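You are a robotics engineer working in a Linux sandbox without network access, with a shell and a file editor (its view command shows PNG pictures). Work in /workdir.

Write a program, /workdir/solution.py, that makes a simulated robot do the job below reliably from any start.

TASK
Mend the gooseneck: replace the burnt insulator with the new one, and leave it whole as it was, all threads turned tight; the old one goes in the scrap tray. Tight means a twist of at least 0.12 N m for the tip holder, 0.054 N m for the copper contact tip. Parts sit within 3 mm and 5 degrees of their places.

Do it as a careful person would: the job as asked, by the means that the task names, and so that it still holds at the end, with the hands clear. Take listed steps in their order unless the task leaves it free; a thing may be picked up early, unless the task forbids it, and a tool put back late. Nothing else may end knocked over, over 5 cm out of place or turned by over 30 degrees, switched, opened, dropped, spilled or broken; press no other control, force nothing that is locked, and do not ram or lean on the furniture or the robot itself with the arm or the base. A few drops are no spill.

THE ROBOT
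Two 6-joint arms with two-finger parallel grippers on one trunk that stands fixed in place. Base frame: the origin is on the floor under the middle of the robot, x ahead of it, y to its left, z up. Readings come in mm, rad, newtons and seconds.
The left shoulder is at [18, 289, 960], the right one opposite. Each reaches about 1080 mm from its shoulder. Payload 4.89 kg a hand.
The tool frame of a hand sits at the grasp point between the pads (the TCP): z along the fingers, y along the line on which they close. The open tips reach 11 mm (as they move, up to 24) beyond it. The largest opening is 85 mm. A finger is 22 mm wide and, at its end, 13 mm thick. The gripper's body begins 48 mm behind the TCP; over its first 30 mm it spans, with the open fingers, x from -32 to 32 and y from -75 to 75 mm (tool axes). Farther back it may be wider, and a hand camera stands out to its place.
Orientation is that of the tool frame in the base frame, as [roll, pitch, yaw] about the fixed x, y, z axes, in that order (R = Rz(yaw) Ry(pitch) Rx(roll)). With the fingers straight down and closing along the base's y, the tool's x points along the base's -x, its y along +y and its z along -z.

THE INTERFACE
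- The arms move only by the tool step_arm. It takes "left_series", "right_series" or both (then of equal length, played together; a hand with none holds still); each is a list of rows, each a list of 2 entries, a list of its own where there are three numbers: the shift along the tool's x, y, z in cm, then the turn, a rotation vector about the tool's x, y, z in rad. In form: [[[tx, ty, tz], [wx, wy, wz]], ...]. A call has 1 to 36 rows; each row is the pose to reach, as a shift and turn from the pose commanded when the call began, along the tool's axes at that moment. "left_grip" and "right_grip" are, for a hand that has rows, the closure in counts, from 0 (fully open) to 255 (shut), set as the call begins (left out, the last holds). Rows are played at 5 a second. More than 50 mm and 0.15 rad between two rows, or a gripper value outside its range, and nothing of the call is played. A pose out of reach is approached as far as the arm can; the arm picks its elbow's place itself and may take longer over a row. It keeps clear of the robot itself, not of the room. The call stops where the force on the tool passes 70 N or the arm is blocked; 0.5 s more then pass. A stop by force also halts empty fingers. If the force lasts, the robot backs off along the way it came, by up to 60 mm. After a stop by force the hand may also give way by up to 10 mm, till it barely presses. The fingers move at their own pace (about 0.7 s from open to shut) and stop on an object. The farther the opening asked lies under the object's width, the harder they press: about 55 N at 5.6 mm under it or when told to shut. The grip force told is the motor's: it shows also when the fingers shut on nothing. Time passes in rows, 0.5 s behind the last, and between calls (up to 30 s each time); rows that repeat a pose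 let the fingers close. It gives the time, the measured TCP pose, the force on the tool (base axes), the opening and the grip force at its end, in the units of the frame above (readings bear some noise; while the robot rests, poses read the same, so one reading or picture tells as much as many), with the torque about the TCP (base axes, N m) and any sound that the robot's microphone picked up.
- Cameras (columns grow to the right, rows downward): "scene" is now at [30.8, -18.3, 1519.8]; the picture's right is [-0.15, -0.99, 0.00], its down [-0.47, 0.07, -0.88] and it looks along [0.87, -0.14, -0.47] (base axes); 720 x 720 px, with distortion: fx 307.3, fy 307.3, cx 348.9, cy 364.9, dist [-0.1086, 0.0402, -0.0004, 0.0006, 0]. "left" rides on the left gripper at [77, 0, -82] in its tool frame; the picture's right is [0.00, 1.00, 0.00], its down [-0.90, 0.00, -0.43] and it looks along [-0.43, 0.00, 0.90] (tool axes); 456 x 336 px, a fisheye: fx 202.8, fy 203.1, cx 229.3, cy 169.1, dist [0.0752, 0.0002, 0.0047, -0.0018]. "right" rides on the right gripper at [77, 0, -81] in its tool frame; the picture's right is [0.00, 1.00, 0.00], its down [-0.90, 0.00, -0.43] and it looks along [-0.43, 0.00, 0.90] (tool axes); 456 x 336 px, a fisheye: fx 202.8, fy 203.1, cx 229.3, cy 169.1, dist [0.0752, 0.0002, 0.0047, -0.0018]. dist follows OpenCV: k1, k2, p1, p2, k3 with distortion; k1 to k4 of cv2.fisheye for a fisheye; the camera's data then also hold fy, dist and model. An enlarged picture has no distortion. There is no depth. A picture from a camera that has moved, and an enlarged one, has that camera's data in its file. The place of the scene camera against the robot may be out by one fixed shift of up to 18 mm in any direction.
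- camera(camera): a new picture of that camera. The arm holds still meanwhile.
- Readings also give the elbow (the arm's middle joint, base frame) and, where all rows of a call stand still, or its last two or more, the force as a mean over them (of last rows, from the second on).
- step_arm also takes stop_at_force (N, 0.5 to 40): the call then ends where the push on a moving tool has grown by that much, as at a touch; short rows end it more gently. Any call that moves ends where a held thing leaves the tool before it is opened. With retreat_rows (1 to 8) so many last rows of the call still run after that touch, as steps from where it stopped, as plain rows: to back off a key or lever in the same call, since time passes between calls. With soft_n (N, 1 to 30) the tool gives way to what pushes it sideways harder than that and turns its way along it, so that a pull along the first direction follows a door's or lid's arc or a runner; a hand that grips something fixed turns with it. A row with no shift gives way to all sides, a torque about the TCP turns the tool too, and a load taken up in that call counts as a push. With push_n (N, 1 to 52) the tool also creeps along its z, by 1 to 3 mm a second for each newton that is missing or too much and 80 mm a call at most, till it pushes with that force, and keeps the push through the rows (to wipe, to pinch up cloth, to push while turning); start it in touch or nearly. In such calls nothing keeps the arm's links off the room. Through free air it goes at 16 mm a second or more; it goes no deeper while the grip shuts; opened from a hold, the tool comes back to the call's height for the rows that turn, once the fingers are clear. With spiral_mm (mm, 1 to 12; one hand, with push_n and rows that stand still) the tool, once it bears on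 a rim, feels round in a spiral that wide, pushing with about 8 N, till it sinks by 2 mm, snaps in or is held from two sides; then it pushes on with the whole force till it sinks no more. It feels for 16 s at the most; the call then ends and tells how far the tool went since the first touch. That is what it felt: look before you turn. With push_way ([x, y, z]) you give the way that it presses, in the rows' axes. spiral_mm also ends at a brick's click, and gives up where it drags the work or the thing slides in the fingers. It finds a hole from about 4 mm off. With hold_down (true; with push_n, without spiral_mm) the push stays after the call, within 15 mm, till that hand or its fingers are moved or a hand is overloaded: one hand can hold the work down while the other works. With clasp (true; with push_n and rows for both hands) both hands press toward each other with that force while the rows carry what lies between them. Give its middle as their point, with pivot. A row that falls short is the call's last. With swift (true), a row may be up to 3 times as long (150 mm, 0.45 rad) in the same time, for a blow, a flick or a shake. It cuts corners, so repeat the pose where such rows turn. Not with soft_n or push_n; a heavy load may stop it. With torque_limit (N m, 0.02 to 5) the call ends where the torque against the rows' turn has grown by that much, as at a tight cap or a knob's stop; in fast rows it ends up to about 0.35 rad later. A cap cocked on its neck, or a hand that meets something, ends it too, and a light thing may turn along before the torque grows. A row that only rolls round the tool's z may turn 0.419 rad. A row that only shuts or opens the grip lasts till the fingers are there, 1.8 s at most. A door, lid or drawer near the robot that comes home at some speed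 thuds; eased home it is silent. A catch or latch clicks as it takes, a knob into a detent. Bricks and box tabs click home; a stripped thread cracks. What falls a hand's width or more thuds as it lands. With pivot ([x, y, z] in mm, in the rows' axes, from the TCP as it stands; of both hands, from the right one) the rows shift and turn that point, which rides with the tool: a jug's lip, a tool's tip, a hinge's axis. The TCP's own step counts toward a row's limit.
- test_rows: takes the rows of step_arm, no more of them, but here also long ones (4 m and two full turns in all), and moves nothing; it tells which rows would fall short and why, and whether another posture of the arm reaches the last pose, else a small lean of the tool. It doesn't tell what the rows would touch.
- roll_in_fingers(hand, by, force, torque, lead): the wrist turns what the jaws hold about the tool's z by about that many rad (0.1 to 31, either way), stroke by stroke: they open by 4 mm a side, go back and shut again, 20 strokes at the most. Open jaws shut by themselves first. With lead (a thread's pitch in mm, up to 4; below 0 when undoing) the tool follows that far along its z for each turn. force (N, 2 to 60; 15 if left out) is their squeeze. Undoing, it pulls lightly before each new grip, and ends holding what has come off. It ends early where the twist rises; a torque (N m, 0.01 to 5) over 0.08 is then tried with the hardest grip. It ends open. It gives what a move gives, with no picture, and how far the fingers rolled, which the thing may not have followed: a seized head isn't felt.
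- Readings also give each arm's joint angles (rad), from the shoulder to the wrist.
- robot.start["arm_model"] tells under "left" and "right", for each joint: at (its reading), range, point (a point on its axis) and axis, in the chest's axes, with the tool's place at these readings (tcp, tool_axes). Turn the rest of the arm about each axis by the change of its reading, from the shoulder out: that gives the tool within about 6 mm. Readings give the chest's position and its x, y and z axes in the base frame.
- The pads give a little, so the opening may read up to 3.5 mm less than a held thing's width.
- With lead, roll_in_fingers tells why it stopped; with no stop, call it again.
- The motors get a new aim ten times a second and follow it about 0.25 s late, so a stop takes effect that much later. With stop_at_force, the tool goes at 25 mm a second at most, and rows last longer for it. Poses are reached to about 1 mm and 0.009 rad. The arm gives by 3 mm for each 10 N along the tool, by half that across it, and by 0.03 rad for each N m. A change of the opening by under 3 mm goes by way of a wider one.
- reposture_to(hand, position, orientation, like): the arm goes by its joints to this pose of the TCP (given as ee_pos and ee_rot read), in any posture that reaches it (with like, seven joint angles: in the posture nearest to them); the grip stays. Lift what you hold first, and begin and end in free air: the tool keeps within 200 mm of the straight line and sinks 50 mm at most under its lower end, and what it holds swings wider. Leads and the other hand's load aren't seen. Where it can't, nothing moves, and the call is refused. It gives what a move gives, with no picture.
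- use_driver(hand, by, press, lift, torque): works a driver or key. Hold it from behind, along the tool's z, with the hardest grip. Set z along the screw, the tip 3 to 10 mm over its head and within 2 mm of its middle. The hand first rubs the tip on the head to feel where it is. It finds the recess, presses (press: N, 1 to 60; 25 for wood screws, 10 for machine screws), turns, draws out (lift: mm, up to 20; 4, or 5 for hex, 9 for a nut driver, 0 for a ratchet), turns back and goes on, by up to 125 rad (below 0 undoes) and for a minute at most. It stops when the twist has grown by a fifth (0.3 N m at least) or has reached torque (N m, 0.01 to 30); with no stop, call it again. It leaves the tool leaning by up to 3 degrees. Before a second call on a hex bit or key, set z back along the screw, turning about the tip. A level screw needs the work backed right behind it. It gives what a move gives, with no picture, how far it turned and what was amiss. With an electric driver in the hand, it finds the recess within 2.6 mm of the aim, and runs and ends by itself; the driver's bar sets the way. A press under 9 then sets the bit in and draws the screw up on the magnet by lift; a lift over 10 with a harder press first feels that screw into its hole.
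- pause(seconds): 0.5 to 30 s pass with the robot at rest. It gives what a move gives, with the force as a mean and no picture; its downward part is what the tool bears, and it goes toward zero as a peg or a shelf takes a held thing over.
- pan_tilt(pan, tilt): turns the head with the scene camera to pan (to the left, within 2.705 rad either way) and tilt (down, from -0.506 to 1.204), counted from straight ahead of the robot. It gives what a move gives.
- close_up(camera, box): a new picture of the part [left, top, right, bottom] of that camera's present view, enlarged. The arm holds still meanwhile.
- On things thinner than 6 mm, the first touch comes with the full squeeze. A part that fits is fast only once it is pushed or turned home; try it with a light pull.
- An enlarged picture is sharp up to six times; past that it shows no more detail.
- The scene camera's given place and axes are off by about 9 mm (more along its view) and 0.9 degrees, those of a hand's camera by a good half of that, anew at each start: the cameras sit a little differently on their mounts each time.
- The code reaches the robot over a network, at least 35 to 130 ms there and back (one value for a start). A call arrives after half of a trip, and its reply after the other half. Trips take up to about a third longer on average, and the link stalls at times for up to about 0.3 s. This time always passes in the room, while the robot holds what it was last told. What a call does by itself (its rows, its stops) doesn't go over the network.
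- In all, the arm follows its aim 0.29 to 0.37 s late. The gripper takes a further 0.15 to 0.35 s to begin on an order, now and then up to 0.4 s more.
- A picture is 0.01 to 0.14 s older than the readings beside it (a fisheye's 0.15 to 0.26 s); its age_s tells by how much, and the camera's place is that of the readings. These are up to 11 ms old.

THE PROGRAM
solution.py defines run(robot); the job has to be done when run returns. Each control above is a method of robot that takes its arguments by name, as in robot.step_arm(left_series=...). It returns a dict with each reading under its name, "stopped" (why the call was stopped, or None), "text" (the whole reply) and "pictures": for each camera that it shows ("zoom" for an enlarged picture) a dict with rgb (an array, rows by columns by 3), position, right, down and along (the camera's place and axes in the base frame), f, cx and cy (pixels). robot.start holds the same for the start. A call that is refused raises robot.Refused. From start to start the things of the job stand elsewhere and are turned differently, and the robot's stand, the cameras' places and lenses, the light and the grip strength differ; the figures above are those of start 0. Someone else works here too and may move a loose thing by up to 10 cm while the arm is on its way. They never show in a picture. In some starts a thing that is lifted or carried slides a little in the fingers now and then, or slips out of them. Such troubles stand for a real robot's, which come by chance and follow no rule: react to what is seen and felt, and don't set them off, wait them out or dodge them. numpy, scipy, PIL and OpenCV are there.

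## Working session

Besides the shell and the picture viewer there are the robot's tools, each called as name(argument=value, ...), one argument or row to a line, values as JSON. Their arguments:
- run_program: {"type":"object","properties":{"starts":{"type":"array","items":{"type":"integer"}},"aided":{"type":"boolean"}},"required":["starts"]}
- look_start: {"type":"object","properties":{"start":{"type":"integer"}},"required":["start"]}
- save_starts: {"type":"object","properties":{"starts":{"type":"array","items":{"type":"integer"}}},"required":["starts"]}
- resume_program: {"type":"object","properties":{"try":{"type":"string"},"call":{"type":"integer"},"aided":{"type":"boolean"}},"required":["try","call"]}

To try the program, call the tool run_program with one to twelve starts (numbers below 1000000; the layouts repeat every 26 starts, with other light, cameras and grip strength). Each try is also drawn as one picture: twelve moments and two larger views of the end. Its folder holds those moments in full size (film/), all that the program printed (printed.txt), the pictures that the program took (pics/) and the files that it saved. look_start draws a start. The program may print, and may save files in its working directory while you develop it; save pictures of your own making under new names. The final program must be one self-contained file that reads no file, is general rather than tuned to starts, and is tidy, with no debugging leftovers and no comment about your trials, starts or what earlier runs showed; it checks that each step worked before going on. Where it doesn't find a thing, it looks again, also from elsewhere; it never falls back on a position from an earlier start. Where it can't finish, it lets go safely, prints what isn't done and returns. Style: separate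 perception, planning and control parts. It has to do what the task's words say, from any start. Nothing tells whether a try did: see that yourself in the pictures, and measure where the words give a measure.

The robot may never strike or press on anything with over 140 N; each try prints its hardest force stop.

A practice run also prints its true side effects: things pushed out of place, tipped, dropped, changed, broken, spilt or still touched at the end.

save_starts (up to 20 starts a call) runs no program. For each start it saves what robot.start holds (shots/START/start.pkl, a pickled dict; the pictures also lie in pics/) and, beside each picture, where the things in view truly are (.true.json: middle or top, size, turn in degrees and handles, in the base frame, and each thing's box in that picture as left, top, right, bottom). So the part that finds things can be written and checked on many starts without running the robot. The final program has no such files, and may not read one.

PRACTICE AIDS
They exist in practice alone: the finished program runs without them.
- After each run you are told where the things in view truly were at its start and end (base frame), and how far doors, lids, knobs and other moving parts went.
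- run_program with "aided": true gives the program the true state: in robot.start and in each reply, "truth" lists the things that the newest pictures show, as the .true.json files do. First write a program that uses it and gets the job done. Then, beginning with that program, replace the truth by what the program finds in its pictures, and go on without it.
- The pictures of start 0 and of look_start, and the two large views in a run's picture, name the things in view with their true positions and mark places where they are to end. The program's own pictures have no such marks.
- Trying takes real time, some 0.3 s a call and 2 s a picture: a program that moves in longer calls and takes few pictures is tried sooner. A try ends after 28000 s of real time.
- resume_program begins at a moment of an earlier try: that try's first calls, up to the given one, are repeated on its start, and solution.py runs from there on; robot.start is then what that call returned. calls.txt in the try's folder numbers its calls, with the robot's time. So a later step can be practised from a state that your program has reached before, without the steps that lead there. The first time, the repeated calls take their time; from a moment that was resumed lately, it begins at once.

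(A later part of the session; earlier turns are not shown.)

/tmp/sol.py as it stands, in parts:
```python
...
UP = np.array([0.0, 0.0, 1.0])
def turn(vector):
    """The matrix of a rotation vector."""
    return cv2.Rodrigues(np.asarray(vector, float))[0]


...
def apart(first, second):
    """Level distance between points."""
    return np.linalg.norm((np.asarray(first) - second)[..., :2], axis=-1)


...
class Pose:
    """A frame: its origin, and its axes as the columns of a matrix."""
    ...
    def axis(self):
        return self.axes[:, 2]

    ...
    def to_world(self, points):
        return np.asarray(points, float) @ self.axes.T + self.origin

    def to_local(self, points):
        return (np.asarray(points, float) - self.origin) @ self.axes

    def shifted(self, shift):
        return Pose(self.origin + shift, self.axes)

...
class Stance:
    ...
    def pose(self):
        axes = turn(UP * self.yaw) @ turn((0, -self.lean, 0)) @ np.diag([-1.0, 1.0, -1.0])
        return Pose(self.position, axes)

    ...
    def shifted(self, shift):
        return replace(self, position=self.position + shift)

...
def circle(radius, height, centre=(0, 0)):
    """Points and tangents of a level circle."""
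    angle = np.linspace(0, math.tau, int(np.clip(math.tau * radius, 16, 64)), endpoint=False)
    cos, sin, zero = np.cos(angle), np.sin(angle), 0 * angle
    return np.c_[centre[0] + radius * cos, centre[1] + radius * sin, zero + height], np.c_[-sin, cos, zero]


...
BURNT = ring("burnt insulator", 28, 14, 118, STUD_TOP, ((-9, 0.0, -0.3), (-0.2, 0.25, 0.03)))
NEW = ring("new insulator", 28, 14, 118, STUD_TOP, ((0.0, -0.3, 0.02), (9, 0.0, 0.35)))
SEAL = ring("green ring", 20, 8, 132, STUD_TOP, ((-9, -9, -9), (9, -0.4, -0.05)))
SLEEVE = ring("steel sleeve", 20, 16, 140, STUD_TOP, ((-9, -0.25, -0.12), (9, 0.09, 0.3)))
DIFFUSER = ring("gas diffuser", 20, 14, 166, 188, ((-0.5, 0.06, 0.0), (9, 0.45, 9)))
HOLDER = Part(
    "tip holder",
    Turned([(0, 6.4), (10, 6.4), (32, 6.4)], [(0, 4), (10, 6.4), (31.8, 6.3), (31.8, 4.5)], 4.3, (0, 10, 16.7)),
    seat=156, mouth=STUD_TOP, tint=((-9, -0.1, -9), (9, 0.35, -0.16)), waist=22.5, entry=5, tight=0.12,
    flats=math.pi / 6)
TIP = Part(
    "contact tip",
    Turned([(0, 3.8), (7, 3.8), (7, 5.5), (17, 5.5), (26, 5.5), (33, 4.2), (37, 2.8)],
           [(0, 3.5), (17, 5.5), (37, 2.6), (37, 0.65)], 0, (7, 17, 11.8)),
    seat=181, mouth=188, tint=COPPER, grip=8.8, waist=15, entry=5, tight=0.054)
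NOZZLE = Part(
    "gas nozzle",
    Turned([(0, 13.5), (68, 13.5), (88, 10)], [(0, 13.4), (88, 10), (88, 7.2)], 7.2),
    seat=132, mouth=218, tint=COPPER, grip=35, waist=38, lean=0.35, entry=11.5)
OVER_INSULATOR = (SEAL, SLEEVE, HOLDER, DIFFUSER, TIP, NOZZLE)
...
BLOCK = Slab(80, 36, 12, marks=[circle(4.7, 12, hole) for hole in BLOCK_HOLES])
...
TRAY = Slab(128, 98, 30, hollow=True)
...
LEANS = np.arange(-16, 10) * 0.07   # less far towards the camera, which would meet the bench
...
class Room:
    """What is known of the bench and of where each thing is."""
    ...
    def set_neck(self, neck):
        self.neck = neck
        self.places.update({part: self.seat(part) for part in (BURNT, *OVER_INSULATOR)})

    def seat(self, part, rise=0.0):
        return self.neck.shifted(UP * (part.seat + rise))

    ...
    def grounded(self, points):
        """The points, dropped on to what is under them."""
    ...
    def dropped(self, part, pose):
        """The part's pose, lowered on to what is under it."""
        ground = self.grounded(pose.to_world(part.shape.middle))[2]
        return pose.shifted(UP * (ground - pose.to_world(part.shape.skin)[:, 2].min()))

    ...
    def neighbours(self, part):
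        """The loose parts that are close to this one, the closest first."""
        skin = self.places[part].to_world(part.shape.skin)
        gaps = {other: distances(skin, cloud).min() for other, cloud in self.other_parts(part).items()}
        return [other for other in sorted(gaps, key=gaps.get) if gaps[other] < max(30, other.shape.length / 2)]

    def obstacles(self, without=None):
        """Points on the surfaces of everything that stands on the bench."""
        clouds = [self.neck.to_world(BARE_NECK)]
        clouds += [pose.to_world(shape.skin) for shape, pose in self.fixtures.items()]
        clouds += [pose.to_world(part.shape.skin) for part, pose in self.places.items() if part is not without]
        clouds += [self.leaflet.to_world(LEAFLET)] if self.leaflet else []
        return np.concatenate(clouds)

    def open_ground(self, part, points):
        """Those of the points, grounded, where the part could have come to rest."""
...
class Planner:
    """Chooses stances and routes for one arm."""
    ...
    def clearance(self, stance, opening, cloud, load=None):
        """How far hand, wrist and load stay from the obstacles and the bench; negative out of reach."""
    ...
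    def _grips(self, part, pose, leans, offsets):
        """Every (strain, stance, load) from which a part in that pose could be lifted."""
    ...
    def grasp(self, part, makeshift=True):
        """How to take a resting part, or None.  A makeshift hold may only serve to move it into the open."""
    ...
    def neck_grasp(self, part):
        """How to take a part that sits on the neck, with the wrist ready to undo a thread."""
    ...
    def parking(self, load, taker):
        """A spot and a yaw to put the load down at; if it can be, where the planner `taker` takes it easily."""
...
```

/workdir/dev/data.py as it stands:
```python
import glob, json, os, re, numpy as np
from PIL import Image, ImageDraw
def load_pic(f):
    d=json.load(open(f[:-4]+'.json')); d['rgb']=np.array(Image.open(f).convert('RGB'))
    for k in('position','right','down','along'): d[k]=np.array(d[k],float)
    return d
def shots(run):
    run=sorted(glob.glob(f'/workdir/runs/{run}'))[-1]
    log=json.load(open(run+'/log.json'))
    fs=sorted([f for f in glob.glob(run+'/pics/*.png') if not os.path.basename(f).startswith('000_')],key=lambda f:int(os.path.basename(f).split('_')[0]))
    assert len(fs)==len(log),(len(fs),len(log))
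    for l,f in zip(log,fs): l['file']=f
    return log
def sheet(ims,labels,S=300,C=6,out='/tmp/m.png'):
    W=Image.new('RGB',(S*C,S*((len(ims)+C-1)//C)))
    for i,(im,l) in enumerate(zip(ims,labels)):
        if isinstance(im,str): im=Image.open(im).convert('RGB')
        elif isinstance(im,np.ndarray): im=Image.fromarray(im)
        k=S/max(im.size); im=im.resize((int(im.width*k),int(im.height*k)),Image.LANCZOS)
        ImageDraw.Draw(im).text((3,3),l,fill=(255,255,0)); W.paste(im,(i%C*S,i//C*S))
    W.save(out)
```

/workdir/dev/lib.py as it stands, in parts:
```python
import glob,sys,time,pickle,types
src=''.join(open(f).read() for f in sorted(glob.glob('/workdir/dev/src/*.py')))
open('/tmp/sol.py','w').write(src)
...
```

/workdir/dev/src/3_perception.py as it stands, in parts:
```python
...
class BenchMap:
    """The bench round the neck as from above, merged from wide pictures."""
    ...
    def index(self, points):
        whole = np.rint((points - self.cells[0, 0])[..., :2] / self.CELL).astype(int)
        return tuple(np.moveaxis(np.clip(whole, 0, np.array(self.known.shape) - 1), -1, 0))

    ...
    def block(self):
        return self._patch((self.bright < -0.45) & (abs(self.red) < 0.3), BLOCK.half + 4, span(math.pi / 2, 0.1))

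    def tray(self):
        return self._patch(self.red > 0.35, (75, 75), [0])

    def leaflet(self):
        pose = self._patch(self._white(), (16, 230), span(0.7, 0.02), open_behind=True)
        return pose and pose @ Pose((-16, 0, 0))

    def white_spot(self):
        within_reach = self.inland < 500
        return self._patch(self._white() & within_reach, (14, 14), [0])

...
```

View /tmp/m.png

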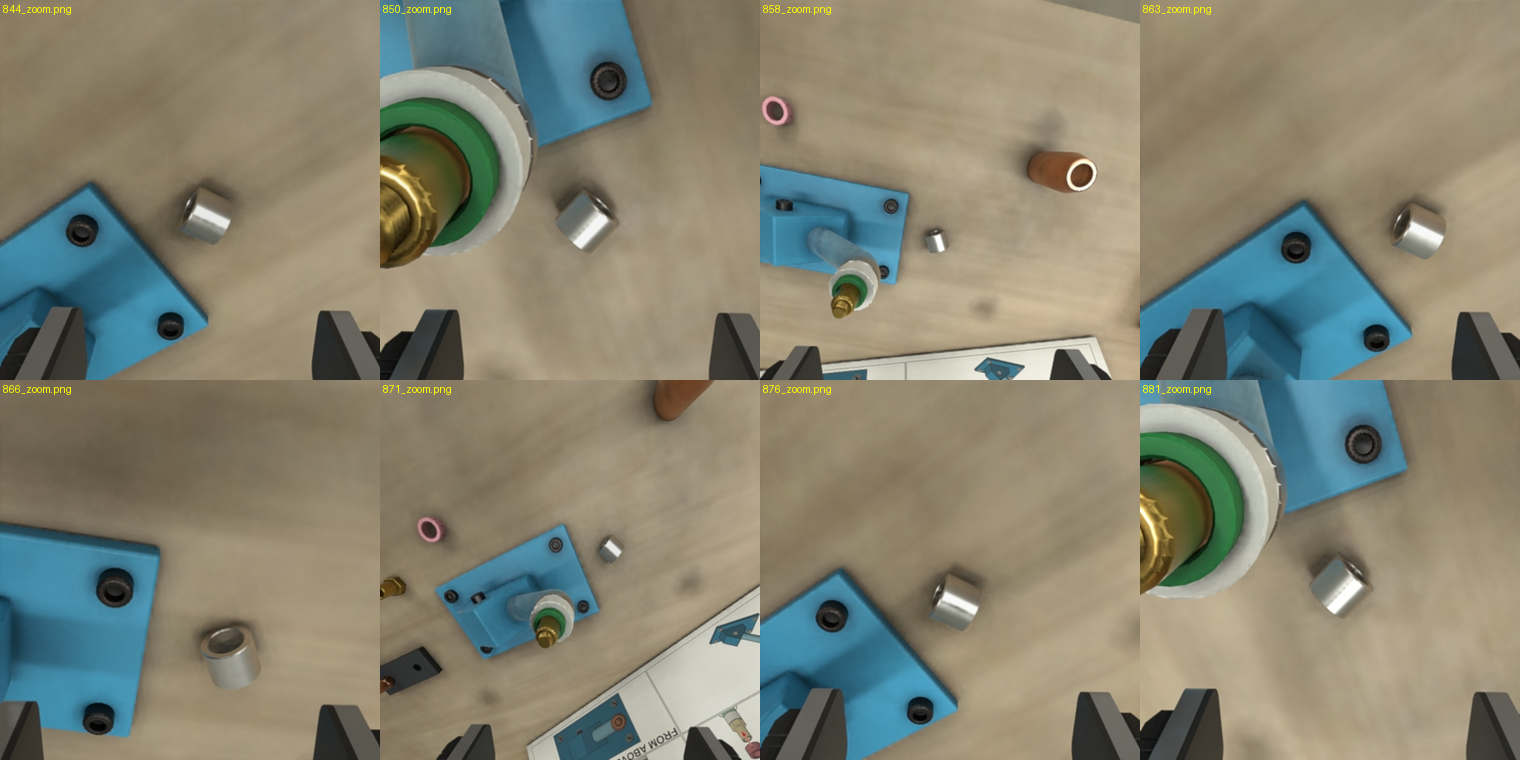

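```bash
cd /workdir/dev; cat > rooms.py <<'E'
from lib import *
_M=pickle.load(open('/workdir/dev/maps.pkl','rb'))
SH={'right':np.array([18,-289,960.]),'left':np.array([18,289,960.])}
def room_of(key):
    o=_M[key]; room=Room(); room.set_neck(Pose(*o['neck']))
    room.map=BenchMap.__new__(BenchMap); room.map.__dict__.update(o['map'])
    room.leaflet=room.map.leaflet()
    for s,r in ((BLOCK,room.map.block()),(TRAY,room.map.tray())):
        if r: room.fixtures[s]=r
    return room
KEYS={}
for k in _M: KEYS.setdefault(int(k.split('start')[1])%26,k)
E
cat > /tmp/a.py <<'E'
import sys; sys.path.insert(0,'/workdir/dev')
from rooms import *
for lay,k in sorted(KEYS.items()):
    r=room_of(k); n=r.neck.origin
    print(lay,n.round(0),'leaflet',r.leaflet and ((r.leaflet.origin-n).round(0),round(r.leaflet.yaw,2)),'block',(r.fixtures[BLOCK].origin-n).round(0),'tray',(r.fixtures[TRAY].origin-n).round(0),'inland',r.map.inland[r.map.index(n)].round(0))
r=room_of(KEYS[6]); n=r.neck.origin
r.places={p:r.seat(p) for p in (NEW,SEAL)}
for head in (0.2,0.35,0.5):
    axes=turn(UP*head)@turn((0,math.pi/2,0)); pose=Pose(np.array([882,-138,750.])-axes@SLEEVE.shape.middle,axes)
    r.places[SLEEVE]=pose
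    for side in SH:
        P=Planner(r,SH[side]); cloud=r.obstacles(SLEEVE)
        print(head,side,P.grasp(SLEEVE))
        if head==0.35:
          for st,stance,load in P._grips(SLEEVE,pose,LEANS[::2],[0]):
            if load.hold.axis[0]>-2:
                hover=stance.shifted(UP*45); h2=stance.shifted(-stance.pose.axis/ -stance.pose.axis[2]*45)
                c=[P.clearance(s,load.width+7,cloud) for s in (stance,hover,h2)]
                if c[0]>-50: print('   yaw %.2f lean %.2f strain %.1f'%(stance.yaw,stance.lean,st),np.round(c,1))
E
python /tmp/a.py
```

```text
0 [ 890. -140.  740.] leaflet (array([244., -48.,   0.]), -0.02) block [  24. -236.    0.] tray [  4. 384.   0.] inland 202.0
1 [ 790. -190.  740.] leaflet (array([ 148., -109.,    0.]), 0.06) block [  20. -236.    0.] tray [ -4. 376.   0.] inland 204.0
2 [790. -40. 740.] leaflet (array([144., 131.,   0.]), 0.08) block [  24. -236.    0.] tray [  0. 388.   0.] inland 202.0
3 [ 890. -140.  740.] leaflet (array([193., -19.,   0.]), -0.3) block [  20. -236.    0.] tray [  4. 364.   0.] inland 210.0
4 [790. -90. 740.] leaflet (array([160., 101.,   0.]), -0.08) block [  24. -236.    0.] tray [  0. 364.   0.] inland 204.0
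5 [ 840. -140.  740.] leaflet (array([208.,  11.,   0.]), -0.22) block [  24. -236.    0.] tray [  4. 384.   0.] inland 206.0
6 [ 890. -191.  740.] leaflet (array([133.,  43.,   0.]), 0.3) block [  24. -236.    0.] tray [  0. 380.   0.] inland 202.0
7 [ 840. -140.  740.] leaflet (array([172.,   3.,   0.]), 0.04) block [  24. -236.    0.] tray [  0. 364.   0.] inland 202.0
8 [ 790. -140.  740.] leaflet (array([184., 134.,   0.]), 0.1) block [  24. -236.    0.] tray [  0. 384.   0.] inland 202.0
9 [790. -40. 740.] leaflet (array([200.,  45.,   0.]), 0.22) block [  24. -236.    0.] tray [-16. 116.   0.] inland 204.0
11 [ 840. -190.  740.] leaflet (array([152.,  69.,   0.]), 0.22) block [  24. -236.    0.] tray [  0. 364.   0.] inland 206.0
12 [789. -90. 740.] leaflet (array([164.,  58.,   0.]), 0.14) block [  24. -236.    0.] tray [ -4. 388.   0.] inland 202.0
13 [840. -40. 740.] leaflet (array([116., -61.,   0.]), -0.22) block [  24. -236.    0.] tray [  4. 388.   0.] inland 204.0
14 [ 790. -140.  740.] leaflet (array([ 172., -107.,    0.]), 0.22) block [  24. -236.    0.] tray [ -4. 384.   0.] inland 202.0
15 [790. -91. 740.] leaflet (array([165.,  21.,   0.]), -0.32) block [  20. -236.    0.] tray [ -4. 384.   0.] inland 202.0
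16 [790. -40. 740.] leaflet (array([120., -15.,   0.]), -0.08) block [  24. -236.    0.] tray [  0. 388.   0.] inland 202.0
17 [840. -41. 740.] leaflet (array([244., -56.,   0.]), 0.0) block [  24. -236.    0.] tray [  0. 384.   0.] inland 204.0
18 [ 840. -190.  740.] leaflet (array([112.,   0.,   0.]), 0.0) block [  24. -236.    0.] tray [  4. 380.   0.] inland 206.0
19 [ 890. -191.  740.] leaflet (array([156., -16.,   0.]), 0.0) block [  24. -236.    0.] tray [  4. 360.   0.] inland 210.0
22 [840. -41. 740.] leaflet (array([148.,  92.,   0.]), 0.0) block [  24. -236.    0.] tray [  4. 388.   0.] inland 202.0
23 [840. -91. 740.] leaflet (array([120.,  75.,   0.]), 0.08) block [  24. -236.    0.] tray [  0. 384.   0.] inland 206.0
24 [790. -40. 740.] leaflet (array([200.,  55.,   0.]), 0.04) block [  24. -236.    0.] tray [  0. 388.   0.] inland 204.0
25 [ 789. -140.  740.] leaflet (array([92., 70.,  0.]), 0.1) block [  24. -236.    0.] tray [ -4. 384.   0.] inland 202.0
0.2 right Grasp(hover=Stance(position=array([ 881.  , -133.06,  813.67]), yaw=np.float64(-1.3707963267948966), lean=np.float64(0.21000000000000002)), stance=Stance(position=array([ 881.  , -133.06,  768.67]), yaw=np.float64(-1.3707963267948966), lean=np.float64(0.21000000000000002)), opening=np.float64(34.0), load=Load(part=Part(name='steel sleeve', shape=<lib.Turned object at 0x7f3a158dec40>, seat=140, mouth=164.5, tint=((-9, -0.25, -0.12), (9, 0.09, 0.3)), grip=1.4, waist=6.0, lean=0.0, entry=0.0, tight=0.0, flats=0.0, two_way=True), hold=<lib.Pose object at 0x7f3a109aedb0>, square=np.False_))
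0.2 left Grasp(hover=Stance(position=array([ 880.04, -128.33,  812.88]), yaw=np.float64(-1.3707963267948966), lean=np.float64(0.42000000000000004)), stance=Stance(position=array([ 880.04, -128.33,  767.88]), yaw=np.float64(-1.3707963267948966), lean=np.float64(0.42000000000000004)), opening=np.float64(34.0), load=Load(part=Part(name='steel sleeve', shape=<lib.Turned object at 0x7f3a158dec40>, seat=140, mouth=164.5, tint=((-9, -0.25, -0.12), (9, 0.09, 0.3)), grip=1.4, waist=6.0, lean=0.0, entry=0.0, tight=0.0, flats=0.0, two_way=True), hold=<lib.Pose object at 0x7f3a109343b0>, square=np.False_))
0.35 right Grasp(hover=Stance(position=array([ 880.27, -133.26,  813.67]), yaw=np.float64(-1.2207963267948965), lean=np.float64(0.21000000000000002)), stance=Stance(position=array([ 880.27, -133.26,  768.67]), yaw=np.float64(-1.2207963267948965), lean=np.float64(0.21000000000000002)), opening=np.float64(34.0), load=Load(part=Part(name='steel sleeve', shape=<lib.Turned object at 0x7f3a158dec40>, seat=140, mouth=164.5, tint=((-9, -0.25, -0.12), (9, 0.09, 0.3)), grip=1.4, waist=6.0, lean=0.0, entry=0.0, tight=0.0, flats=0.0, two_way=True), hold=<lib.Pose object at 0x7f3a10993f50>, square=np.False_))
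   yaw -2.79 lean -1.12 strain 12.8 [-23.    2.6  22.9]
   yaw -2.79 lean -0.98 strain 12.2 [-1.5 -2.2 30. ]
   yaw -2.79 lean -0.84 strain 11.7 [-6. -6. 30.]
   yaw -2.79 lean -0.70 strain 11.3 [-6.  -6.  22.2]
   yaw -2.79 lean -0.56 strain 10.9 [-6.  -6.   6.2]
   yaw -2.79 lean -0.42 strain 10.6 [-6. -6. -6.]
   yaw -2.79 lean -0.28 strain 10.4 [-6. -6. -6.]
   yaw -2.79 lean -0.14 strain 10.3 [-6. -6. -6.]
   yaw -2.79 lean 0.00 strain 10.3 [-6. -6. -6.]
   yaw -2.79 lean 0.14 strain 10.4 [ -6.  -6. -99.]
   yaw -1.22 lean -0.56 strain 25.8 [ -6.  -6. -99.]
   yaw -1.22 lean -0.42 strain 20.3 [-6. -6. -6.]
   yaw -1.22 lean -0.28 strain 20.2 [-6. -6. -6.]
   yaw -1.22 lean -0.14 strain 20.1 [-6. -6. -6.]
   yaw -1.22 lean 0.00 strain 20.1 [-6.  -1.9 -1.9]
   yaw -1.22 lean 0.14 strain 20.2 [-0.2 10.6 16.9]
   yaw -1.22 lean 0.28 strain 20.3 [12.3 21.3 30. ]
   yaw -1.22 lean 0.42 strain 20.6 [13.2 30.  30. ]
   yaw -1.22 lean 0.56 strain 26.4 [14.6 30.  30. ]
   yaw 0.35 lean -0.14 strain 10.1 [ -6.  -6. -99.]
   yaw 0.35 lean 0.00 strain 10.0 [-6. -6. -6.]
   yaw 0.35 lean 0.14 strain 10.1 [-6. -6. -6.]
   yaw 0.35 lean 0.28 strain 10.5 [-6. -6. -6.]
   yaw 0.35 lean 0.42 strain 11.0 [-6. -6. -6.]
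   yaw 0.35 lean 0.56 strain 11.8 [-6.  -6.   6.2]
   yaw 1.92 lean -0.56 strain 25.9 [-3.4 11.4 30. ]
   yaw 1.92 lean -0.42 strain 20.4 [-6.  -2.9  7.2]
   yaw 1.92 lean -0.28 strain 20.3 [-6. -6. -6.]
   yaw 1.92 lean -0.14 strain 20.2 [-6. -6. -6.]
   yaw 1.92 lean 0.00 strain 20.2 [-6. -6. -6.]
   yaw 1.92 lean 0.14 strain 20.2 [-6. -6. -6.]
   yaw 1.92 lean 0.28 strain 20.4 [-6. -6. -6.]
   yaw 1.92 lean 0.42 strain 20.7 [-6. -6. -6.]
   yaw 1.92 lean 0.56 strain 26.4 [ -6.  -6. -99.]
   yaw -2.79 lean -1.12 strain 2.1 [-23.   -1.2  22.8]
   yaw -2.79 lean -0.98 strain 2.2 [-1.3 -5.8 30. ]
   yaw -2.79 lean -0.84 strain 11.7 [-6. -6. 30.]
   yaw -2.79 lean -0.70 strain 11.3 [-6.  -6.  18.4]
   yaw -2.79 lean -0.56 strain 10.9 [-6.  -6.   2.5]
   yaw -2.79 lean -0.42 strain 10.6 [-6. -6. -6.]
   yaw -2.79 lean -0.28 strain 10.4 [-6. -6. -6.]
   yaw -2.79 lean -0.14 strain 10.3 [-6. -6. -6.]
   yaw -2.79 lean 0.00 strain 10.3 [-6. -6. -6.]
   yaw -2.79 lean 0.14 strain 10.4 [ -6.  -6. -99.]
   yaw -1.22 lean -0.56 strain 25.8 [ -6.  -6. -99.]
   yaw -1.22 lean -0.42 strain 20.3 [-6. -6. -6.]
   yaw -1.22 lean -0.28 strain 20.2 [-6. -6. -6.]
   yaw -1.22 lean -0.14 strain 20.1 [-6. -6. -6.]
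   yaw -1.22 lean 0.00 strain 20.1 [-6.  -1.9 -1.9]
   yaw -1.22 lean 0.14 strain 20.2 [-0.2 10.6 16.9]
   yaw -1.22 lean 0.28 strain 20.3 [12.3 21.3 30. ]
   yaw -1.22 lean 0.42 strain 20.6 [13.2 30.  30. ]
   yaw -1.22 lean 0.56 strain 26.4 [14.6 30.  30. ]
   yaw 0.35 lean -0.14 strain 10.1 [ -6.  -6. -99.]
   yaw 0.35 lean 0.00 strain 10.0 [-6. -6. -6.]
   yaw 0.35 lean 0.14 strain 10.1 [-6. -6. -6.]
   yaw 0.35 lean 0.28 strain 10.5 [-6. -6. -6.]
   yaw 0.35 lean 0.42 strain 1.8 [-6. -6. -6.]
   yaw 0.35 lean 0.56 strain 1.9 [-6.  -6.   2.5]
   yaw 1.92 lean -0.56 strain 25.9 [-3.4 11.4 30. ]
   yaw 1.92 lean -0.42 strain 20.4 [-6.  -2.9  7.2]
   yaw 1.92 lean -0.28 strain 20.3 [-6. -6. -6.]
   yaw 1.92 lean -0.14 strain 20.2 [-6. -6. -6.]
   yaw 1.92 lean 0.00 strain 20.2 [-6. -6. -6.]
   yaw 1.92 lean 0.14 strain 20.2 [-6. -6. -6.]
   yaw 1.92 lean 0.28 strain 20.4 [-6. -6. -6.]
   yaw 1.92 lean 0.42 strain 20.7 [-6. -6. -6.]
   yaw 1.92 lean 0.56 strain 26.4 [ -6.  -6. -99.]
0.35 left Grasp(hover=Stance(position=array([ 878.62, -128.73,  812.88]), yaw=np.float64(-1.2207963267948965), lean=np.float64(0.42000000000000004)), stance=Stance(position=array([ 878.62, -128.73,  767.88]), yaw=np.float64(-1.2207963267948965), lean=np.float64(0.42000000000000004)), opening=np.float64(34.0), load=Load(part=Part(name='steel sleeve', shape=<lib.Turned object at 0x7f3a158dec40>, seat=140, mouth=164.5, tint=((-9, -0.25, -0.12), (9, 0.09, 0.3)), grip=1.4, waist=6.0, lean=0.0, entry=0.0, tight=0.0, flats=0.0, two_way=True), hold=<lib.Pose object at 0x7f3a109dd190>, square=np.False_))
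   yaw -2.79 lean -0.70 strain 11.2 [ -6.  -6. -99.]
   yaw -2.79 lean -0.56 strain 10.9 [-6.  -6.   6.2]
   yaw -2.79 lean -0.42 strain 10.6 [-6. -6. -6.]
   yaw -2.79 lean -0.28 strain 10.4 [-6. -6. -6.]
   yaw -1.22 lean 0.28 strain 20.3 [12.3 21.3 30. ]
   yaw -1.22 lean 0.42 strain 20.6 [13.2 30.  30. ]
   yaw -1.22 lean 0.56 strain 26.3 [14.6 30.  30. ]
   yaw 0.35 lean 0.28 strain 10.5 [-6. -6. -6.]
   yaw 0.35 lean 0.42 strain 11.0 [-6. -6. -6.]
   yaw 0.35 lean 0.56 strain 11.8 [-6.  -6.   6.2]
   yaw 1.92 lean -0.56 strain 25.9 [-3.4 11.4 30. ]
   yaw 1.92 lean -0.42 strain 20.4 [-6.  -2.9  7.2]
   yaw 1.92 lean -0.28 strain 20.3 [-6. -6. -6.]
   yaw -2.79 lean -0.84 strain 11.7 [ -6.  -6. -99.]
   yaw -2.79 lean -0.70 strain 11.2 [ -6.  -6. -99.]
   yaw -2.79 lean -0.56 strain 10.9 [-6.  -6.   2.5]
   yaw -2.79 lean -0.42 strain 10.6 [-6. -6. -6.]
   yaw -2.79 lean -0.28 strain 10.4 [-6. -6. -6.]
   yaw -1.22 lean 0.28 strain 20.3 [12.3 21.3 30. ]
   yaw -1.22 lean 0.42 strain 20.6 [13.2 30.  30. ]
   yaw -1.22 lean 0.56 strain 26.3 [14.6 30.  30. ]
   yaw 0.35 lean 0.28 strain 10.5 [-6. -6. -6.]
   yaw 0.35 lean 0.42 strain 1.8 [-6. -6. -6.]
   yaw 0.35 lean 0.56 strain 2.0 [-6.  -6.   2.5]
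   yaw 1.92 lean -0.56 strain 25.9 [-3.4 11.4 30. ]
   yaw 1.92 lean -0.42 strain 20.4 [-6.  -2.9  7.2]
   yaw 1.92 lean -0.28 strain 20.3 [-6. -6. -6.]
0.5 right Grasp(hover=Stance(position=array([ 879.58, -133.57,  813.67]), yaw=np.float64(-1.0707963267948966), lean=np.float64(0.21000000000000002)), stance=Stance(position=array([ 879.58, -133.57,  768.67]), yaw=np.float64(-1.0707963267948966), lean=np.float64(0.21000000000000002)), opening=np.float64(34.0), load=Load(part=Part(name='steel sleeve', shape=<lib.Turned object at 0x7f3a158dec40>, seat=140, mouth=164.5, tint=((-9, -0.25, -0.12), (9, 0.09, 0.3)), grip=1.4, waist=6.0, lean=0.0, entry=0.0, tight=0.0, flats=0.0, two_way=True), hold=<lib.Pose object at 0x7f3a1098bb30>, square=np.False_))
0.5 left Grasp(hover=Stance(position=array([ 879.58, -133.57,  813.67]), yaw=np.float64(-1.0707963267948966), lean=np.float64(0.21000000000000002)), stance=Stance(position=array([ 879.58, -133.57,  768.67]), yaw=np.float64(-1.0707963267948966), lean=np.float64(0.21000000000000002)), opening=np.float64(34.0), load=Load(part=Part(name='steel sleeve', shape=<lib.Turned object at 0x7f3a158dec40>, seat=140, mouth=164.5, tint=((-9, -0.25, -0.12), (9, 0.09, 0.3)), grip=1.4, waist=6.0, lean=0.0, entry=0.0, tight=0.0, flats=0.0, two_way=True), hold=<lib.Pose object at 0x7f3a109cbb30>, square=np.False_))
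```

```bash
cd /workdir/dev; cat > /tmp/a.py <<'E'
import sys; sys.path.insert(0,'/workdir/dev')
from rooms import *
r=room_of(KEYS[6]); n=r.neck.origin
base={p:r.seat(p) for p in (NEW,SEAL)}
others={NOZZLE:Pose((802,-58,740)),BURNT:Pose((802,86,740)),HOLDER:Pose((826,-357,740)),DIFFUSER:Pose((802,-266,740))}
for head in (0.2,0.35,0.5):
  for drop in (None,NOZZLE,BURNT,HOLDER,DIFFUSER):
    r.places={**base,**{p:q for p,q in others.items() if p is not drop}}
    axes=turn(UP*head)@turn((0,math.pi/2,0)); pose=Pose(np.array([882,-138,750.])-axes@SLEEVE.shape.middle,axes)
    r.places[SLEEVE]=pose
    out=[]
    for side in SH:
        g=Planner(r,SH[side]).grasp(SLEEVE); out.append(g and (round(g.stance.yaw,2),round(g.stance.lean,2)))
    print(head,drop and drop.name,out,[p.name for p in r.neighbours(SLEEVE)])
E
python /tmp/a.py; cd /workdir/runs/031_start318; awk '{print $1,$2,$4}' calls.txt | tail -260 | awk '{ if ($3!="step_arm" && $3!="pause") printf "%s:%s:%s ",$1,$2,$3}' | fold -w 200; ls film
```

```text
0.2 None [(np.float64(-1.37), np.float64(0.21)), (np.float64(-1.37), np.float64(0.42))] []
0.2 gas nozzle [(np.float64(-1.37), np.float64(0.21)), (np.float64(-1.37), np.float64(0.42))] []
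0.2 burnt insulator [(np.float64(-1.37), np.float64(0.21)), (np.float64(-1.37), np.float64(0.42))] []
0.2 tip holder [(np.float64(-1.37), np.float64(0.21)), (np.float64(-1.37), np.float64(0.42))] []
0.2 gas diffuser [(np.float64(-1.37), np.float64(0.21)), (np.float64(-1.37), np.float64(0.42))] []
0.35 None [(np.float64(-1.22), np.float64(0.21)), (np.float64(-1.22), np.float64(0.42))] []
0.35 gas nozzle [(np.float64(-1.22), np.float64(0.21)), (np.float64(-1.22), np.float64(0.42))] []
0.35 burnt insulator [(np.float64(-1.22), np.float64(0.21)), (np.float64(-1.22), np.float64(0.42))] []
0.35 tip holder [(np.float64(-1.22), np.float64(0.21)), (np.float64(-1.22), np.float64(0.42))] []
0.35 gas diffuser [(np.float64(-1.22), np.float64(0.21)), (np.float64(-1.22), np.float64(0.42))] []
0.5 None [None, None] []
0.5 gas nozzle [(np.float64(-1.07), np.float64(0.21)), (np.float64(-1.07), np.float64(0.21))] []
0.5 burnt insulator [None, None] []
0.5 tip holder [None, None] []
0.5 gas diffuser [None, None] []
566:1050.8:close_up 570:1059.2:close_up 574:1066.6:close_up 577:1071.1:close_up 581:1082.3:close_up 585:1089.4:close_up 588:1093.9:close_up 592:1104.0:close_up 596:1111.1:close_up 599:1115.5:close_up 
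604:1128.2:close_up 609:1136.0:close_up 614:1143.9:close_up 620:1156.7:close_up 625:1168.3:close_up 628:1171.7:close_up 632:1187.8:close_up 636:1195.2:close_up 639:1199.7:close_up 643:1210.0:close_up 
647:1217.5:close_up 650:1221.9:close_up 655:1238.4:close_up 660:1251.2:close_up 666:1266.5:close_up 671:1276.0:close_up 678:1306.8:close_up 683:1317.0:close_up 686:1320.3:close_up 691:1336.0:close_up 
696:1348.2:close_up 702:1361.0:close_up 707:1378.6:close_up 711:1387.4:close_up 714:1390.4:close_up 719:1405.5:close_up 723:1413.1:close_up 727:1421.6:close_up 731:1430.0:close_up 734:1434.4:close_up 
739:1452.2:close_up 743:1460.0:close_up 746:1464.4:close_up 750:1477.9:close_up 754:1486.0:close_up 758:1492.0:close_up 763:1506.7:close_up 768:1515.3:close_up 773:1523.3:close_up 779:1538.5:close_up 
784:1551.2:close_up 789:1560.4:close_up 797:1590.1:close_up 802:1598.9:close_up 805:1602.2:close_up 810:1615.1:close_up 815:1623.9:close_up 820:1633.0:close_up 00_0s.png
01_71s.png
02_117s.png
03_190s.png
04_267s.png
05_417s.png
06_571s.png
07_830s.png
08_973s.png
09_1199s.png
10_1402s.png
11_1655s.png
```

```bash
cd /workdir/dev; cat t4.py; python t4.py; cat t13.py; cat dg.sh; cat sm.py; cat ed.py
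```

```text
import glob,re,numpy as np
for f in sorted(glob.glob('/workdir/runs/*/log.txt')):
    L=open(f).read().split('\n'); neck=None
    for i,l in enumerate(L):
        m=re.search(r'= survey .*?P\(([-\d.]+),([-\d.]+),([-\d.]+) y([-\d.]+)',l)
        if m: neck=np.array([float(x) for x in m.groups()])
        if 'TROUBLE it slipped' in l and neck is not None:
            inj=any('INJECT' in x for x in L[i-4:i])
            at=[re.search(r' at \[([-\d.]+), ([-\d.]+), ([-\d.]+)\]',x) for x in L[i-3:i]]; at=[a for a in at if a]
            if not at: continue
            p=np.array([float(x) for x in at[-1].groups()])
            nm=[x for x in L[i:i+12] if '> search' in x]
            res=[x for x in L[i:] if '= search' in x][:1]
            q=res and re.search(r'P\(([-\d.]+),([-\d.]+),([-\d.]+) y[-\d.]+ t(\d+)',res[0])
            q=np.array([float(x) for x in q.groups()]) if q else None
            print(f.split('/')[-2],'inj' if inj else 'NAT',nm[0].split('search ')[1] if nm else '?','hand',(p-neck[:3]).round(),'rest',None if q is None else ((q[:3]-neck[:3]).round(),int(q[3]),round(np.hypot(*(q[:2]-p[:2])))))
015_start9 NAT steel sleeve hand [  0.   0. 197.] rest (array([  0.,   0., 140.]), 0, 0)
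017_start21 NAT tip holder hand [ -1.  -0. 220.] rest (array([  0.,   0., 161.]), 0, 1)
020_start29 NAT gas diffuser hand [-102.  -39.  108.] rest (array([-106.,  -18.,    0.]), 0, 21)
021_start33 NAT green ring hand [-87. 192.  35.] rest (array([-120.,  201.,   -1.]), 0, 34)
021_start47 NAT tip holder hand [ -0.   0. 233.] rest (array([-75., -73.,   9.]), 95, 105)
022_start26 NAT green ring hand [-64.  72. 147.] rest (array([-122.,  150.,    9.]), 91, 97)
022_start52 NAT green ring hand [-109.  133.   99.] rest (array([-92., 188.,  -1.]), 0, 58)
022_start55 NAT steel sleeve hand [-76. 168.  87.] rest (array([-110.,  128.,   -0.]), 0, 53)
024_start104 NAT burnt insulator hand [-78. 186.  93.] rest (array([-120.,  110.,   -1.]), 0, 87)
024_start110 NAT gas nozzle hand [-50.  13. 262.] rest (array([-41.,  70.,  -1.]), 0, 58)
# where the hand was at the last picture before each slip, and how long the following calls took
import glob,os,json,sys,numpy as np
mount=np.array([77,0,-81.]); M=np.array([[0,1,0],[-0.9,0,-0.435],[-0.435,0,0.9]]).T
def tcp(f):
    j=json.load(open(f[:-4]+'.json')); A=np.array([j['right'],j['down'],j['along']]).T@np.linalg.inv(M)
    return np.array(j['position'])-A@mount
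for d,neck in (('025_start113',(790,-40)),('031_start319',(840,-140)),('031_start318',(890,-190)),('023_start103',(790,-140)),('027_start132',(790,-40)),('025_start117',(840,-40)),('031_start313',(790,-190)),('031_start323',(840,-190)),('027_start126',(840,-40))):
    L=[l.split() for l in open(f'runs/{d}/calls.txt')]
    fs=sorted([f for f in glob.glob(f'runs/{d}/pics/*.png') if not os.path.basename(f).startswith('000')],key=lambda f:int(os.path.basename(f).split('_')[0]))
    cams=[k for k,l in enumerate(L) if l[3] in('camera','close_up')]
    for k in range(2,len(L)-3):
        if L[k][3]=='pause' and L[k-1][3]=='step_arm' and L[k+1][3]=='step_arm' and 1.35<float(L[k][1])-float(L[k-1][1])<2.2:
            i=max(n for n,c in enumerate(cams) if c<k)
            print(d,'pic',os.path.basename(fs[i])[:3],'hand',(tcp(fs[i])-(*neck,740)).round(),'then',[round(float(L[m][1])-float(L[m-1][1]),1) for m in range(cams[i]+1,k)])
#!/bin/sh
# digest of a log: dg.sh run [from [to]] (call numbers)
awk -v a=${2:-0} -v b=${3:-99999} '{n=substr($0,2,4)+0} n>=a && n<=b' /workdir/runs/$1/log.txt | grep -vE '= best_fit|= twist|= stroke|> (park|fetch|draw_out|take_on_neck|free_hands|bring_over|slide_down)|force on the tool changed|sank and bears|comes_free' | sed -E 's/stopped in row [0-9]+ //; s/ age=0//; s/ -> None//; s/sq=True//; s/  +/ /g' | cut -c1-${W:-175}
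import sys,glob,pickle,re,os,numpy as np
Z={'new':865,'green':876,'sleeve':888,'holder':912,'diffuser':913,'copper':940,'nozzle':916}
for run in sorted(glob.glob('/workdir/runs/'+sys.argv[1]+'*')):
    log=open(run+'/log.txt').read(); L=pickle.load(open(run+'/pics.pkl','rb')); T={}
    for l in L:
        for t in l['truth'] or []: T[t['name']]=t
    out=[]
    if T:
        N=[t for n,t in T.items() if 'new' in n][0]['centre']
        for k,z in Z.items():
            t=[t for n,t in T.items() if k in n][0]; c=t['centre']; out.append(f"{k[:3]}{c[2]-z:+.0f}/{np.hypot(c[0]-N[0],c[1]-N[1]):.0f}/{t['tilt']}")
    tw=[max(map(float,re.findall(r'twist +-> (-?[\d.]+)',seg))) for seg in re.findall(r'> tighten.*?= tighten',log,re.S)]
    snd=re.findall(r'heard: (.*)',log)
    print(run[-9:],' '.join(out),'tw',tw,[s for s in snd if s not in('pop','snap')],'snaps',snd.count('snap'))
    if len(sys.argv)>2:
        for m in re.findall(r'.*(?:TROUBLE|INJECT|Error).*',log): print('    ',re.sub(' +',' ',m)[:150])
def sub(p,*pairs):
    p='/workdir/dev/src/'+p; s=open(p).read()
    for a,b in zip(pairs[::2],pairs[1::2]):
        assert s.count(a)==1,(p,a,s.count(a)); s=s.replace(a,b)
    open(p,'w').write(s)
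def cut(p,a,b,new):
    p='/workdir/dev/src/'+p; s=open(p).read(); assert s.count(a)==1,(a,s.count(a))
    i=s.index(a); j=s.index(b,i+1) if b else len(s); open(p,'w').write(s[:i]+new+s[j:])
```

```bash
cd /workdir/dev; cat > cov.py <<'E'
from rooms import *
from multiprocessing import Pool
BELOW={NEW:(),SEAL:(NEW,),SLEEVE:(NEW,SEAL),HOLDER:(NEW,SEAL,SLEEVE),DIFFUSER:(NEW,SEAL,SLEEVE,HOLDER),TIP:(NEW,SEAL,SLEEVE,HOLDER,DIFFUSER),NOZZLE:(NEW,SEAL,SLEEVE,HOLDER,DIFFUSER,TIP)}
PARTS=list(BELOW); ROOMS={}
def sample(seed):
    rng=np.random.default_rng(seed); lay=rng.choice(sorted(KEYS)); part=PARTS[rng.integers(7)]
    r=ROOMS.get(lay) or ROOMS.setdefault(lay,room_of(KEYS[lay])); r.places={p:r.seat(p) for p in BELOW[part]}
    cloud=r.obstacles()
    while True:
        xy=r.neck.origin+np.r_[rng.normal(0,60,2),0]
        tilt=math.pi/2 if rng.random()<(0.9 if part in(TIP,HOLDER,NOZZLE) else 0.45) else 0
        axes=turn(UP*rng.uniform(0,7))@turn((0,tilt,0))
        pose=r.dropped(part,Pose(xy-axes@part.shape.middle,axes)); skin=pose.to_world(part.shape.skin)
        g=r.grounded(skin)[:,2]
        if (skin[:,2]<g-0.5).any() or not len(r.open_ground(part,xy[None])): continue
        if KDTree(cloud[cloud[:,2]>skin[:,2].min()+0.5]).query(skin)[0].min()<4: continue
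        l=r.neck.to_local(skin)
        if ((l[:,0]>42)&(l[:,0]<114)&(l[:,1]>-30)&(l[:,1]<24)).any(): continue
        r.places[part]=pose; return lay,r,part,pose
def test(seed):
    lay,r,part,pose=sample(seed); t=time.process_time(); res=0
    for k,(mk,side) in enumerate(((False,'right'),(False,'left'),(True,'right'),(True,'left'))):
        if Planner(r,SH[side]).grasp(part,mk): res=k+1; break
    return seed,lay,part.name,(pose.to_world(part.shape.middle)-r.neck.origin),pose.axis,res,time.process_time()-t
if __name__=='__main__':
    with Pool(2) as p: out=p.map(test,range(int(sys.argv[1])),chunksize=5)
    pickle.dump(out,open('/tmp/cov.pkl','wb'))
    print(np.bincount([o[5] for o in out]),'cpu max',max(o[6] for o in out))
    for o in out:
        if not o[5]: print(o[0],'lay',o[1],o[2],o[3].round(0),'axis',o[4].round(2))
E
export OMP_NUM_THREADS=1 OPENBLAS_NUM_THREADS=1; time python cov.py 500
```

```text
[ 49 267  12 164   8] cpu max 32.694312276999995
7 lay 24 gas diffuser [ 18. -16.  18.] axis [-0.51  0.86  0.  ]
21 lay 6 contact tip [  91. -107.    7.] axis [-0.29 -0.96  0.  ]
23 lay 0 gas diffuser [13. -3. 18.] axis [-0.14 -0.99  0.  ]
28 lay 16 contact tip [  8. -14.  15.] axis [0.94 0.34 0.  ]
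33 lay 23 tip holder [60. -6. 10.] axis [0.16 0.99 0.  ]
52 lay 25 gas diffuser [15. -4. 18.] axis [-0.76 -0.65  0.  ]
66 lay 24 gas nozzle [ 62. -42.  14.] axis [-0.03  1.    0.  ]
78 lay 17 steel sleeve [ 24. -23.  16.] axis [0. 0. 1.]
83 lay 18 steel sleeve [71. 13. 10.] axis [-0.86  0.51  0.  ]
91 lay 17 green ring [ 43. -79.  18.] axis [ 0.91 -0.43  0.  ]
97 lay 3 gas diffuser [ 70. -26.   7.] axis [0. 0. 1.]
104 lay 17 contact tip [ 34. -37.  15.] axis [-0.87  0.49  0.  ]
109 lay 13 tip holder [67.  0. 10.] axis [-0.49 -0.87  0.  ]
114 lay 3 contact tip [ 12. -23.  15.] axis [ 1.   -0.04  0.  ]
121 lay 6 gas diffuser [35. 58. 10.] axis [0.07 1.   0.  ]
122 lay 22 contact tip [ -6. -12.  15.] axis [1.   0.06 0.  ]
124 lay 23 contact tip [ 67. -73.   7.] axis [0.8 0.6 0. ]
144 lay 7 contact tip [ 37. -48.  15.] axis [0.4  0.92 0.  ]
146 lay 23 contact tip [ -3. -22.  15.] axis [1.   0.05 0.  ]
152 lay 16 green ring [ 25. -15.  18.] axis [-0.65  0.76  0.  ]
190 lay 6 tip holder [ 71. -34.  10.] axis [-0.56 -0.83  0.  ]
192 lay 19 gas diffuser [87. 12. 10.] axis [0.9  0.45 0.  ]
195 lay 6 new insulator [63. -3.  7.] axis [0. 0. 1.]
200 lay 0 gas diffuser [ 23. -17.  18.] axis [0.91 0.41 0.  ]
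201 lay 6 gas nozzle [ 17. -17.  22.] axis [ 1.   -0.06  0.  ]
217 lay 18 gas nozzle [ 24. -22.  22.] axis [1.   0.06 0.  ]
236 lay 13 contact tip [96. 18.  7.] axis [-0.94  0.34  0.  ]
249 lay 17 gas nozzle [142. -26.  14.] axis [ 0.97 -0.24  0.  ]
273 lay 3 green ring [ 35. -40.  12.] axis [0. 0. 1.]
304 lay 18 tip holder [-19.  -4.  18.] axis [0.09 1.   0.  ]
313 lay 7 gas diffuser [ 72. -23.  10.] axis [-0.42 -0.91  0.  ]
332 lay 9 new insulator [ 12. -23.  15.] axis [0. 0. 1.]
342 lay 19 gas diffuser [59. 17. 10.] axis [-0.97 -0.25  0.  ]
348 lay 5 green ring [ 12. -26.  12.] axis [0. 0. 1.]
356 lay 0 green ring [17. -2. 18.] axis [-0.95  0.3   0.  ]
363 lay 2 gas nozzle [ 16. -18.  22.] axis [0.98 0.22 0.  ]
365 lay 2 contact tip [ 6. -4. 15.] axis [-0.06 -1.    0.  ]
366 lay 0 green ring [ 82. -28.   4.] axis [0. 0. 1.]
389 lay 3 new insulator [ 63. -37.   7.] axis [0. 0. 1.]
398 lay 23 contact tip [ 33. -20.  15.] axis [ 0.97 -0.25  0.  ]
421 lay 3 green ring [ 72. -21.   4.] axis [0. 0. 1.]
436 lay 19 green ring [51. 35.  4.] axis [0. 0. 1.]
443 lay 3 new insulator [ 72. -13.   7.] axis [0. 0. 1.]
450 lay 0 tip holder [ 35. -10.  18.] axis [-0.99  0.13  0.  ]
464 lay 3 tip holder [139.  62.  10.] axis [0.93 0.37 0.  ]
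469 lay 0 tip holder [60. 65. 10.] axis [-0.05 -1.    0.  ]
482 lay 0 contact tip [ 33. -18.  15.] axis [0.99 0.17 0.  ]
489 lay 25 gas diffuser [67. 19. 10.] axis [0.28 0.96 0.  ]
498 lay 11 contact tip [66. -0.  7.] axis [0.72 0.7  0.  ]
real	8m49.214s
user	16m42.877s
sys	0m8.808s
```

```bash
cd /workdir/dev; cat > park.py <<'E'
from rooms import *
def simulate(lay):
    r=room_of(KEYS[lay]); P=Planner(r,SH['right']); L=Planner(r,SH['left'])
    w=r.map.white_spot(); r.places[NEW]=Pose(w.origin if w else r.neck.origin+(0,200,0))
    out={}
    for part in (*OVER_INSULATOR[::-1],BURNT):
        if part is TIP:
            r.places[TIP]=Pose(r.fixtures[BLOCK].to_world((22,0,5))); continue
        load=P.neck_grasp(part).load
        taker=P if part is not BURNT else min((P,L),key=lambda p:apart(r.fixtures[TRAY].origin,p.shoulder))
        spot,yaw=P.parking(load,taker); r.places[part]=Pose(spot)
    return r
def picture(r,paths=()):
    m=r.map; im=np.dstack([m.bright+m.red,m.bright,m.bright+m.blue]); im=np.uint8(np.clip(np.exp(im)*(170,150,120),0,255)); im[~m.known]=0
    im=cv2.resize(im,None,fx=4,fy=4,interpolation=cv2.INTER_LINEAR); px=lambda p:(int(p[1]-m.cells[0,0,1]),int(p[0]-m.cells[0,0,0]))
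    for k,(p,q) in enumerate(r.places.items()):
        cv2.circle(im,px(q.origin),int(p.shape.radius),(255,0,255),2); cv2.putText(im,p.name.split()[-1][:3] if p not in(NEW,BURNT) else p.name[:3],px(q.origin+(30,-15,0)),0,0.6,(255,255,0),2)
    for path in paths: cv2.polylines(im,[np.array([px(p) for p in path])],False,(0,255,0),1)
    return im[160:660,250:1100].copy()
if __name__=='__main__':
    lays=[int(a) for a in sys.argv[1:]]; ims=[]
    for lay in lays:
        r=simulate(lay); ims.append(picture(r)); print(lay,r.neck.origin.round(),{p.name.split()[-1][:3] if p not in(NEW,BURNT) else p.name[:3]:tuple(int(x) for x in (q.origin-r.neck.origin)[:2]) for p,q in r.places.items()})
    rows=[np.hstack(ims[k:k+3]) for k in range(0,len(ims),3)]; im=np.vstack(rows); Image.fromarray(im).resize((im.shape[1]*2//3,im.shape[0]*2//3)).save('/tmp/m.png')
E
time python park.py 0 1 2 6 9 13 18 25 5
```

```text
0 [ 890. -140.  740.] {'bur': (-112, 180), 'rin': (-52, 216), 'sle': (-40, -192), 'hol': (-112, 0), 'dif': (-88, -144), 'tip': (25, -214), 'noz': (-28, 108), 'new': (-96, -76)}
1 [ 790. -190.  740.] {'bur': (-64, 204), 'rin': (-40, -191), 'sle': (-88, -143), 'hol': (-4, 168), 'dif': (-88, -71), 'tip': (21, -214), 'noz': (-76, 84), 'new': (56, 68)}
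2 [790. -40. 740.] {'bur': (-4, 216), 'rin': (-40, -192), 'sle': (-112, 0), 'hol': (-88, -144), 'dif': (-88, -72), 'tip': (25, -257), 'noz': (-28, 108), 'new': (-28, -352)}
6 [ 890. -191.  740.] {'bur': (-112, 180), 'rin': (-52, 216), 'sle': (-64, -168), 'hol': (-112, 36), 'dif': (-88, -96), 'tip': (25, -214), 'noz': (-28, 108), 'new': (-100, -28)}
9 [790. -40. 740.] {'bur': (-112, 180), 'rin': (-124, 60), 'sle': (-40, -216), 'hol': (-40, 204), 'dif': (-76, -156), 'tip': (25, -257), 'noz': (-100, -48), 'new': (12, -324)}
13 [840. -40. 740.] {'bur': (-64, -180), 'rin': (-16, 180), 'sle': (-88, 144), 'hol': (-88, 72), 'dif': (-28, 108), 'tip': (25, -214), 'noz': (-88, -72), 'new': (20, 64)}
18 [ 840. -190.  740.] {'bur': (-88, 204), 'rin': (-40, -216), 'sle': (-4, 216), 'hol': (-112, 24), 'dif': (-100, -48), 'tip': (25, -257), 'noz': (-28, 108), 'new': (-72, -148)}
25 [ 789. -140.  740.] {'bur': (-88, 204), 'rin': (-4, 216), 'sle': (-64, -168), 'hol': (-112, 0), 'dif': (-88, -72), 'tip': (25, -257), 'noz': (-28, 108), 'new': (-132, -156)}
5 [ 840. -140.  740.] {'bur': (-4, 216), 'rin': (-40, -179), 'sle': (-112, 24), 'hol': (-88, -131), 'dif': (-100, -48), 'tip': (25, -214), 'noz': (-28, 108), 'new': (-16, -328)}
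real	0m18.886s
user	0m18.558s
sys	0m0.454s
```

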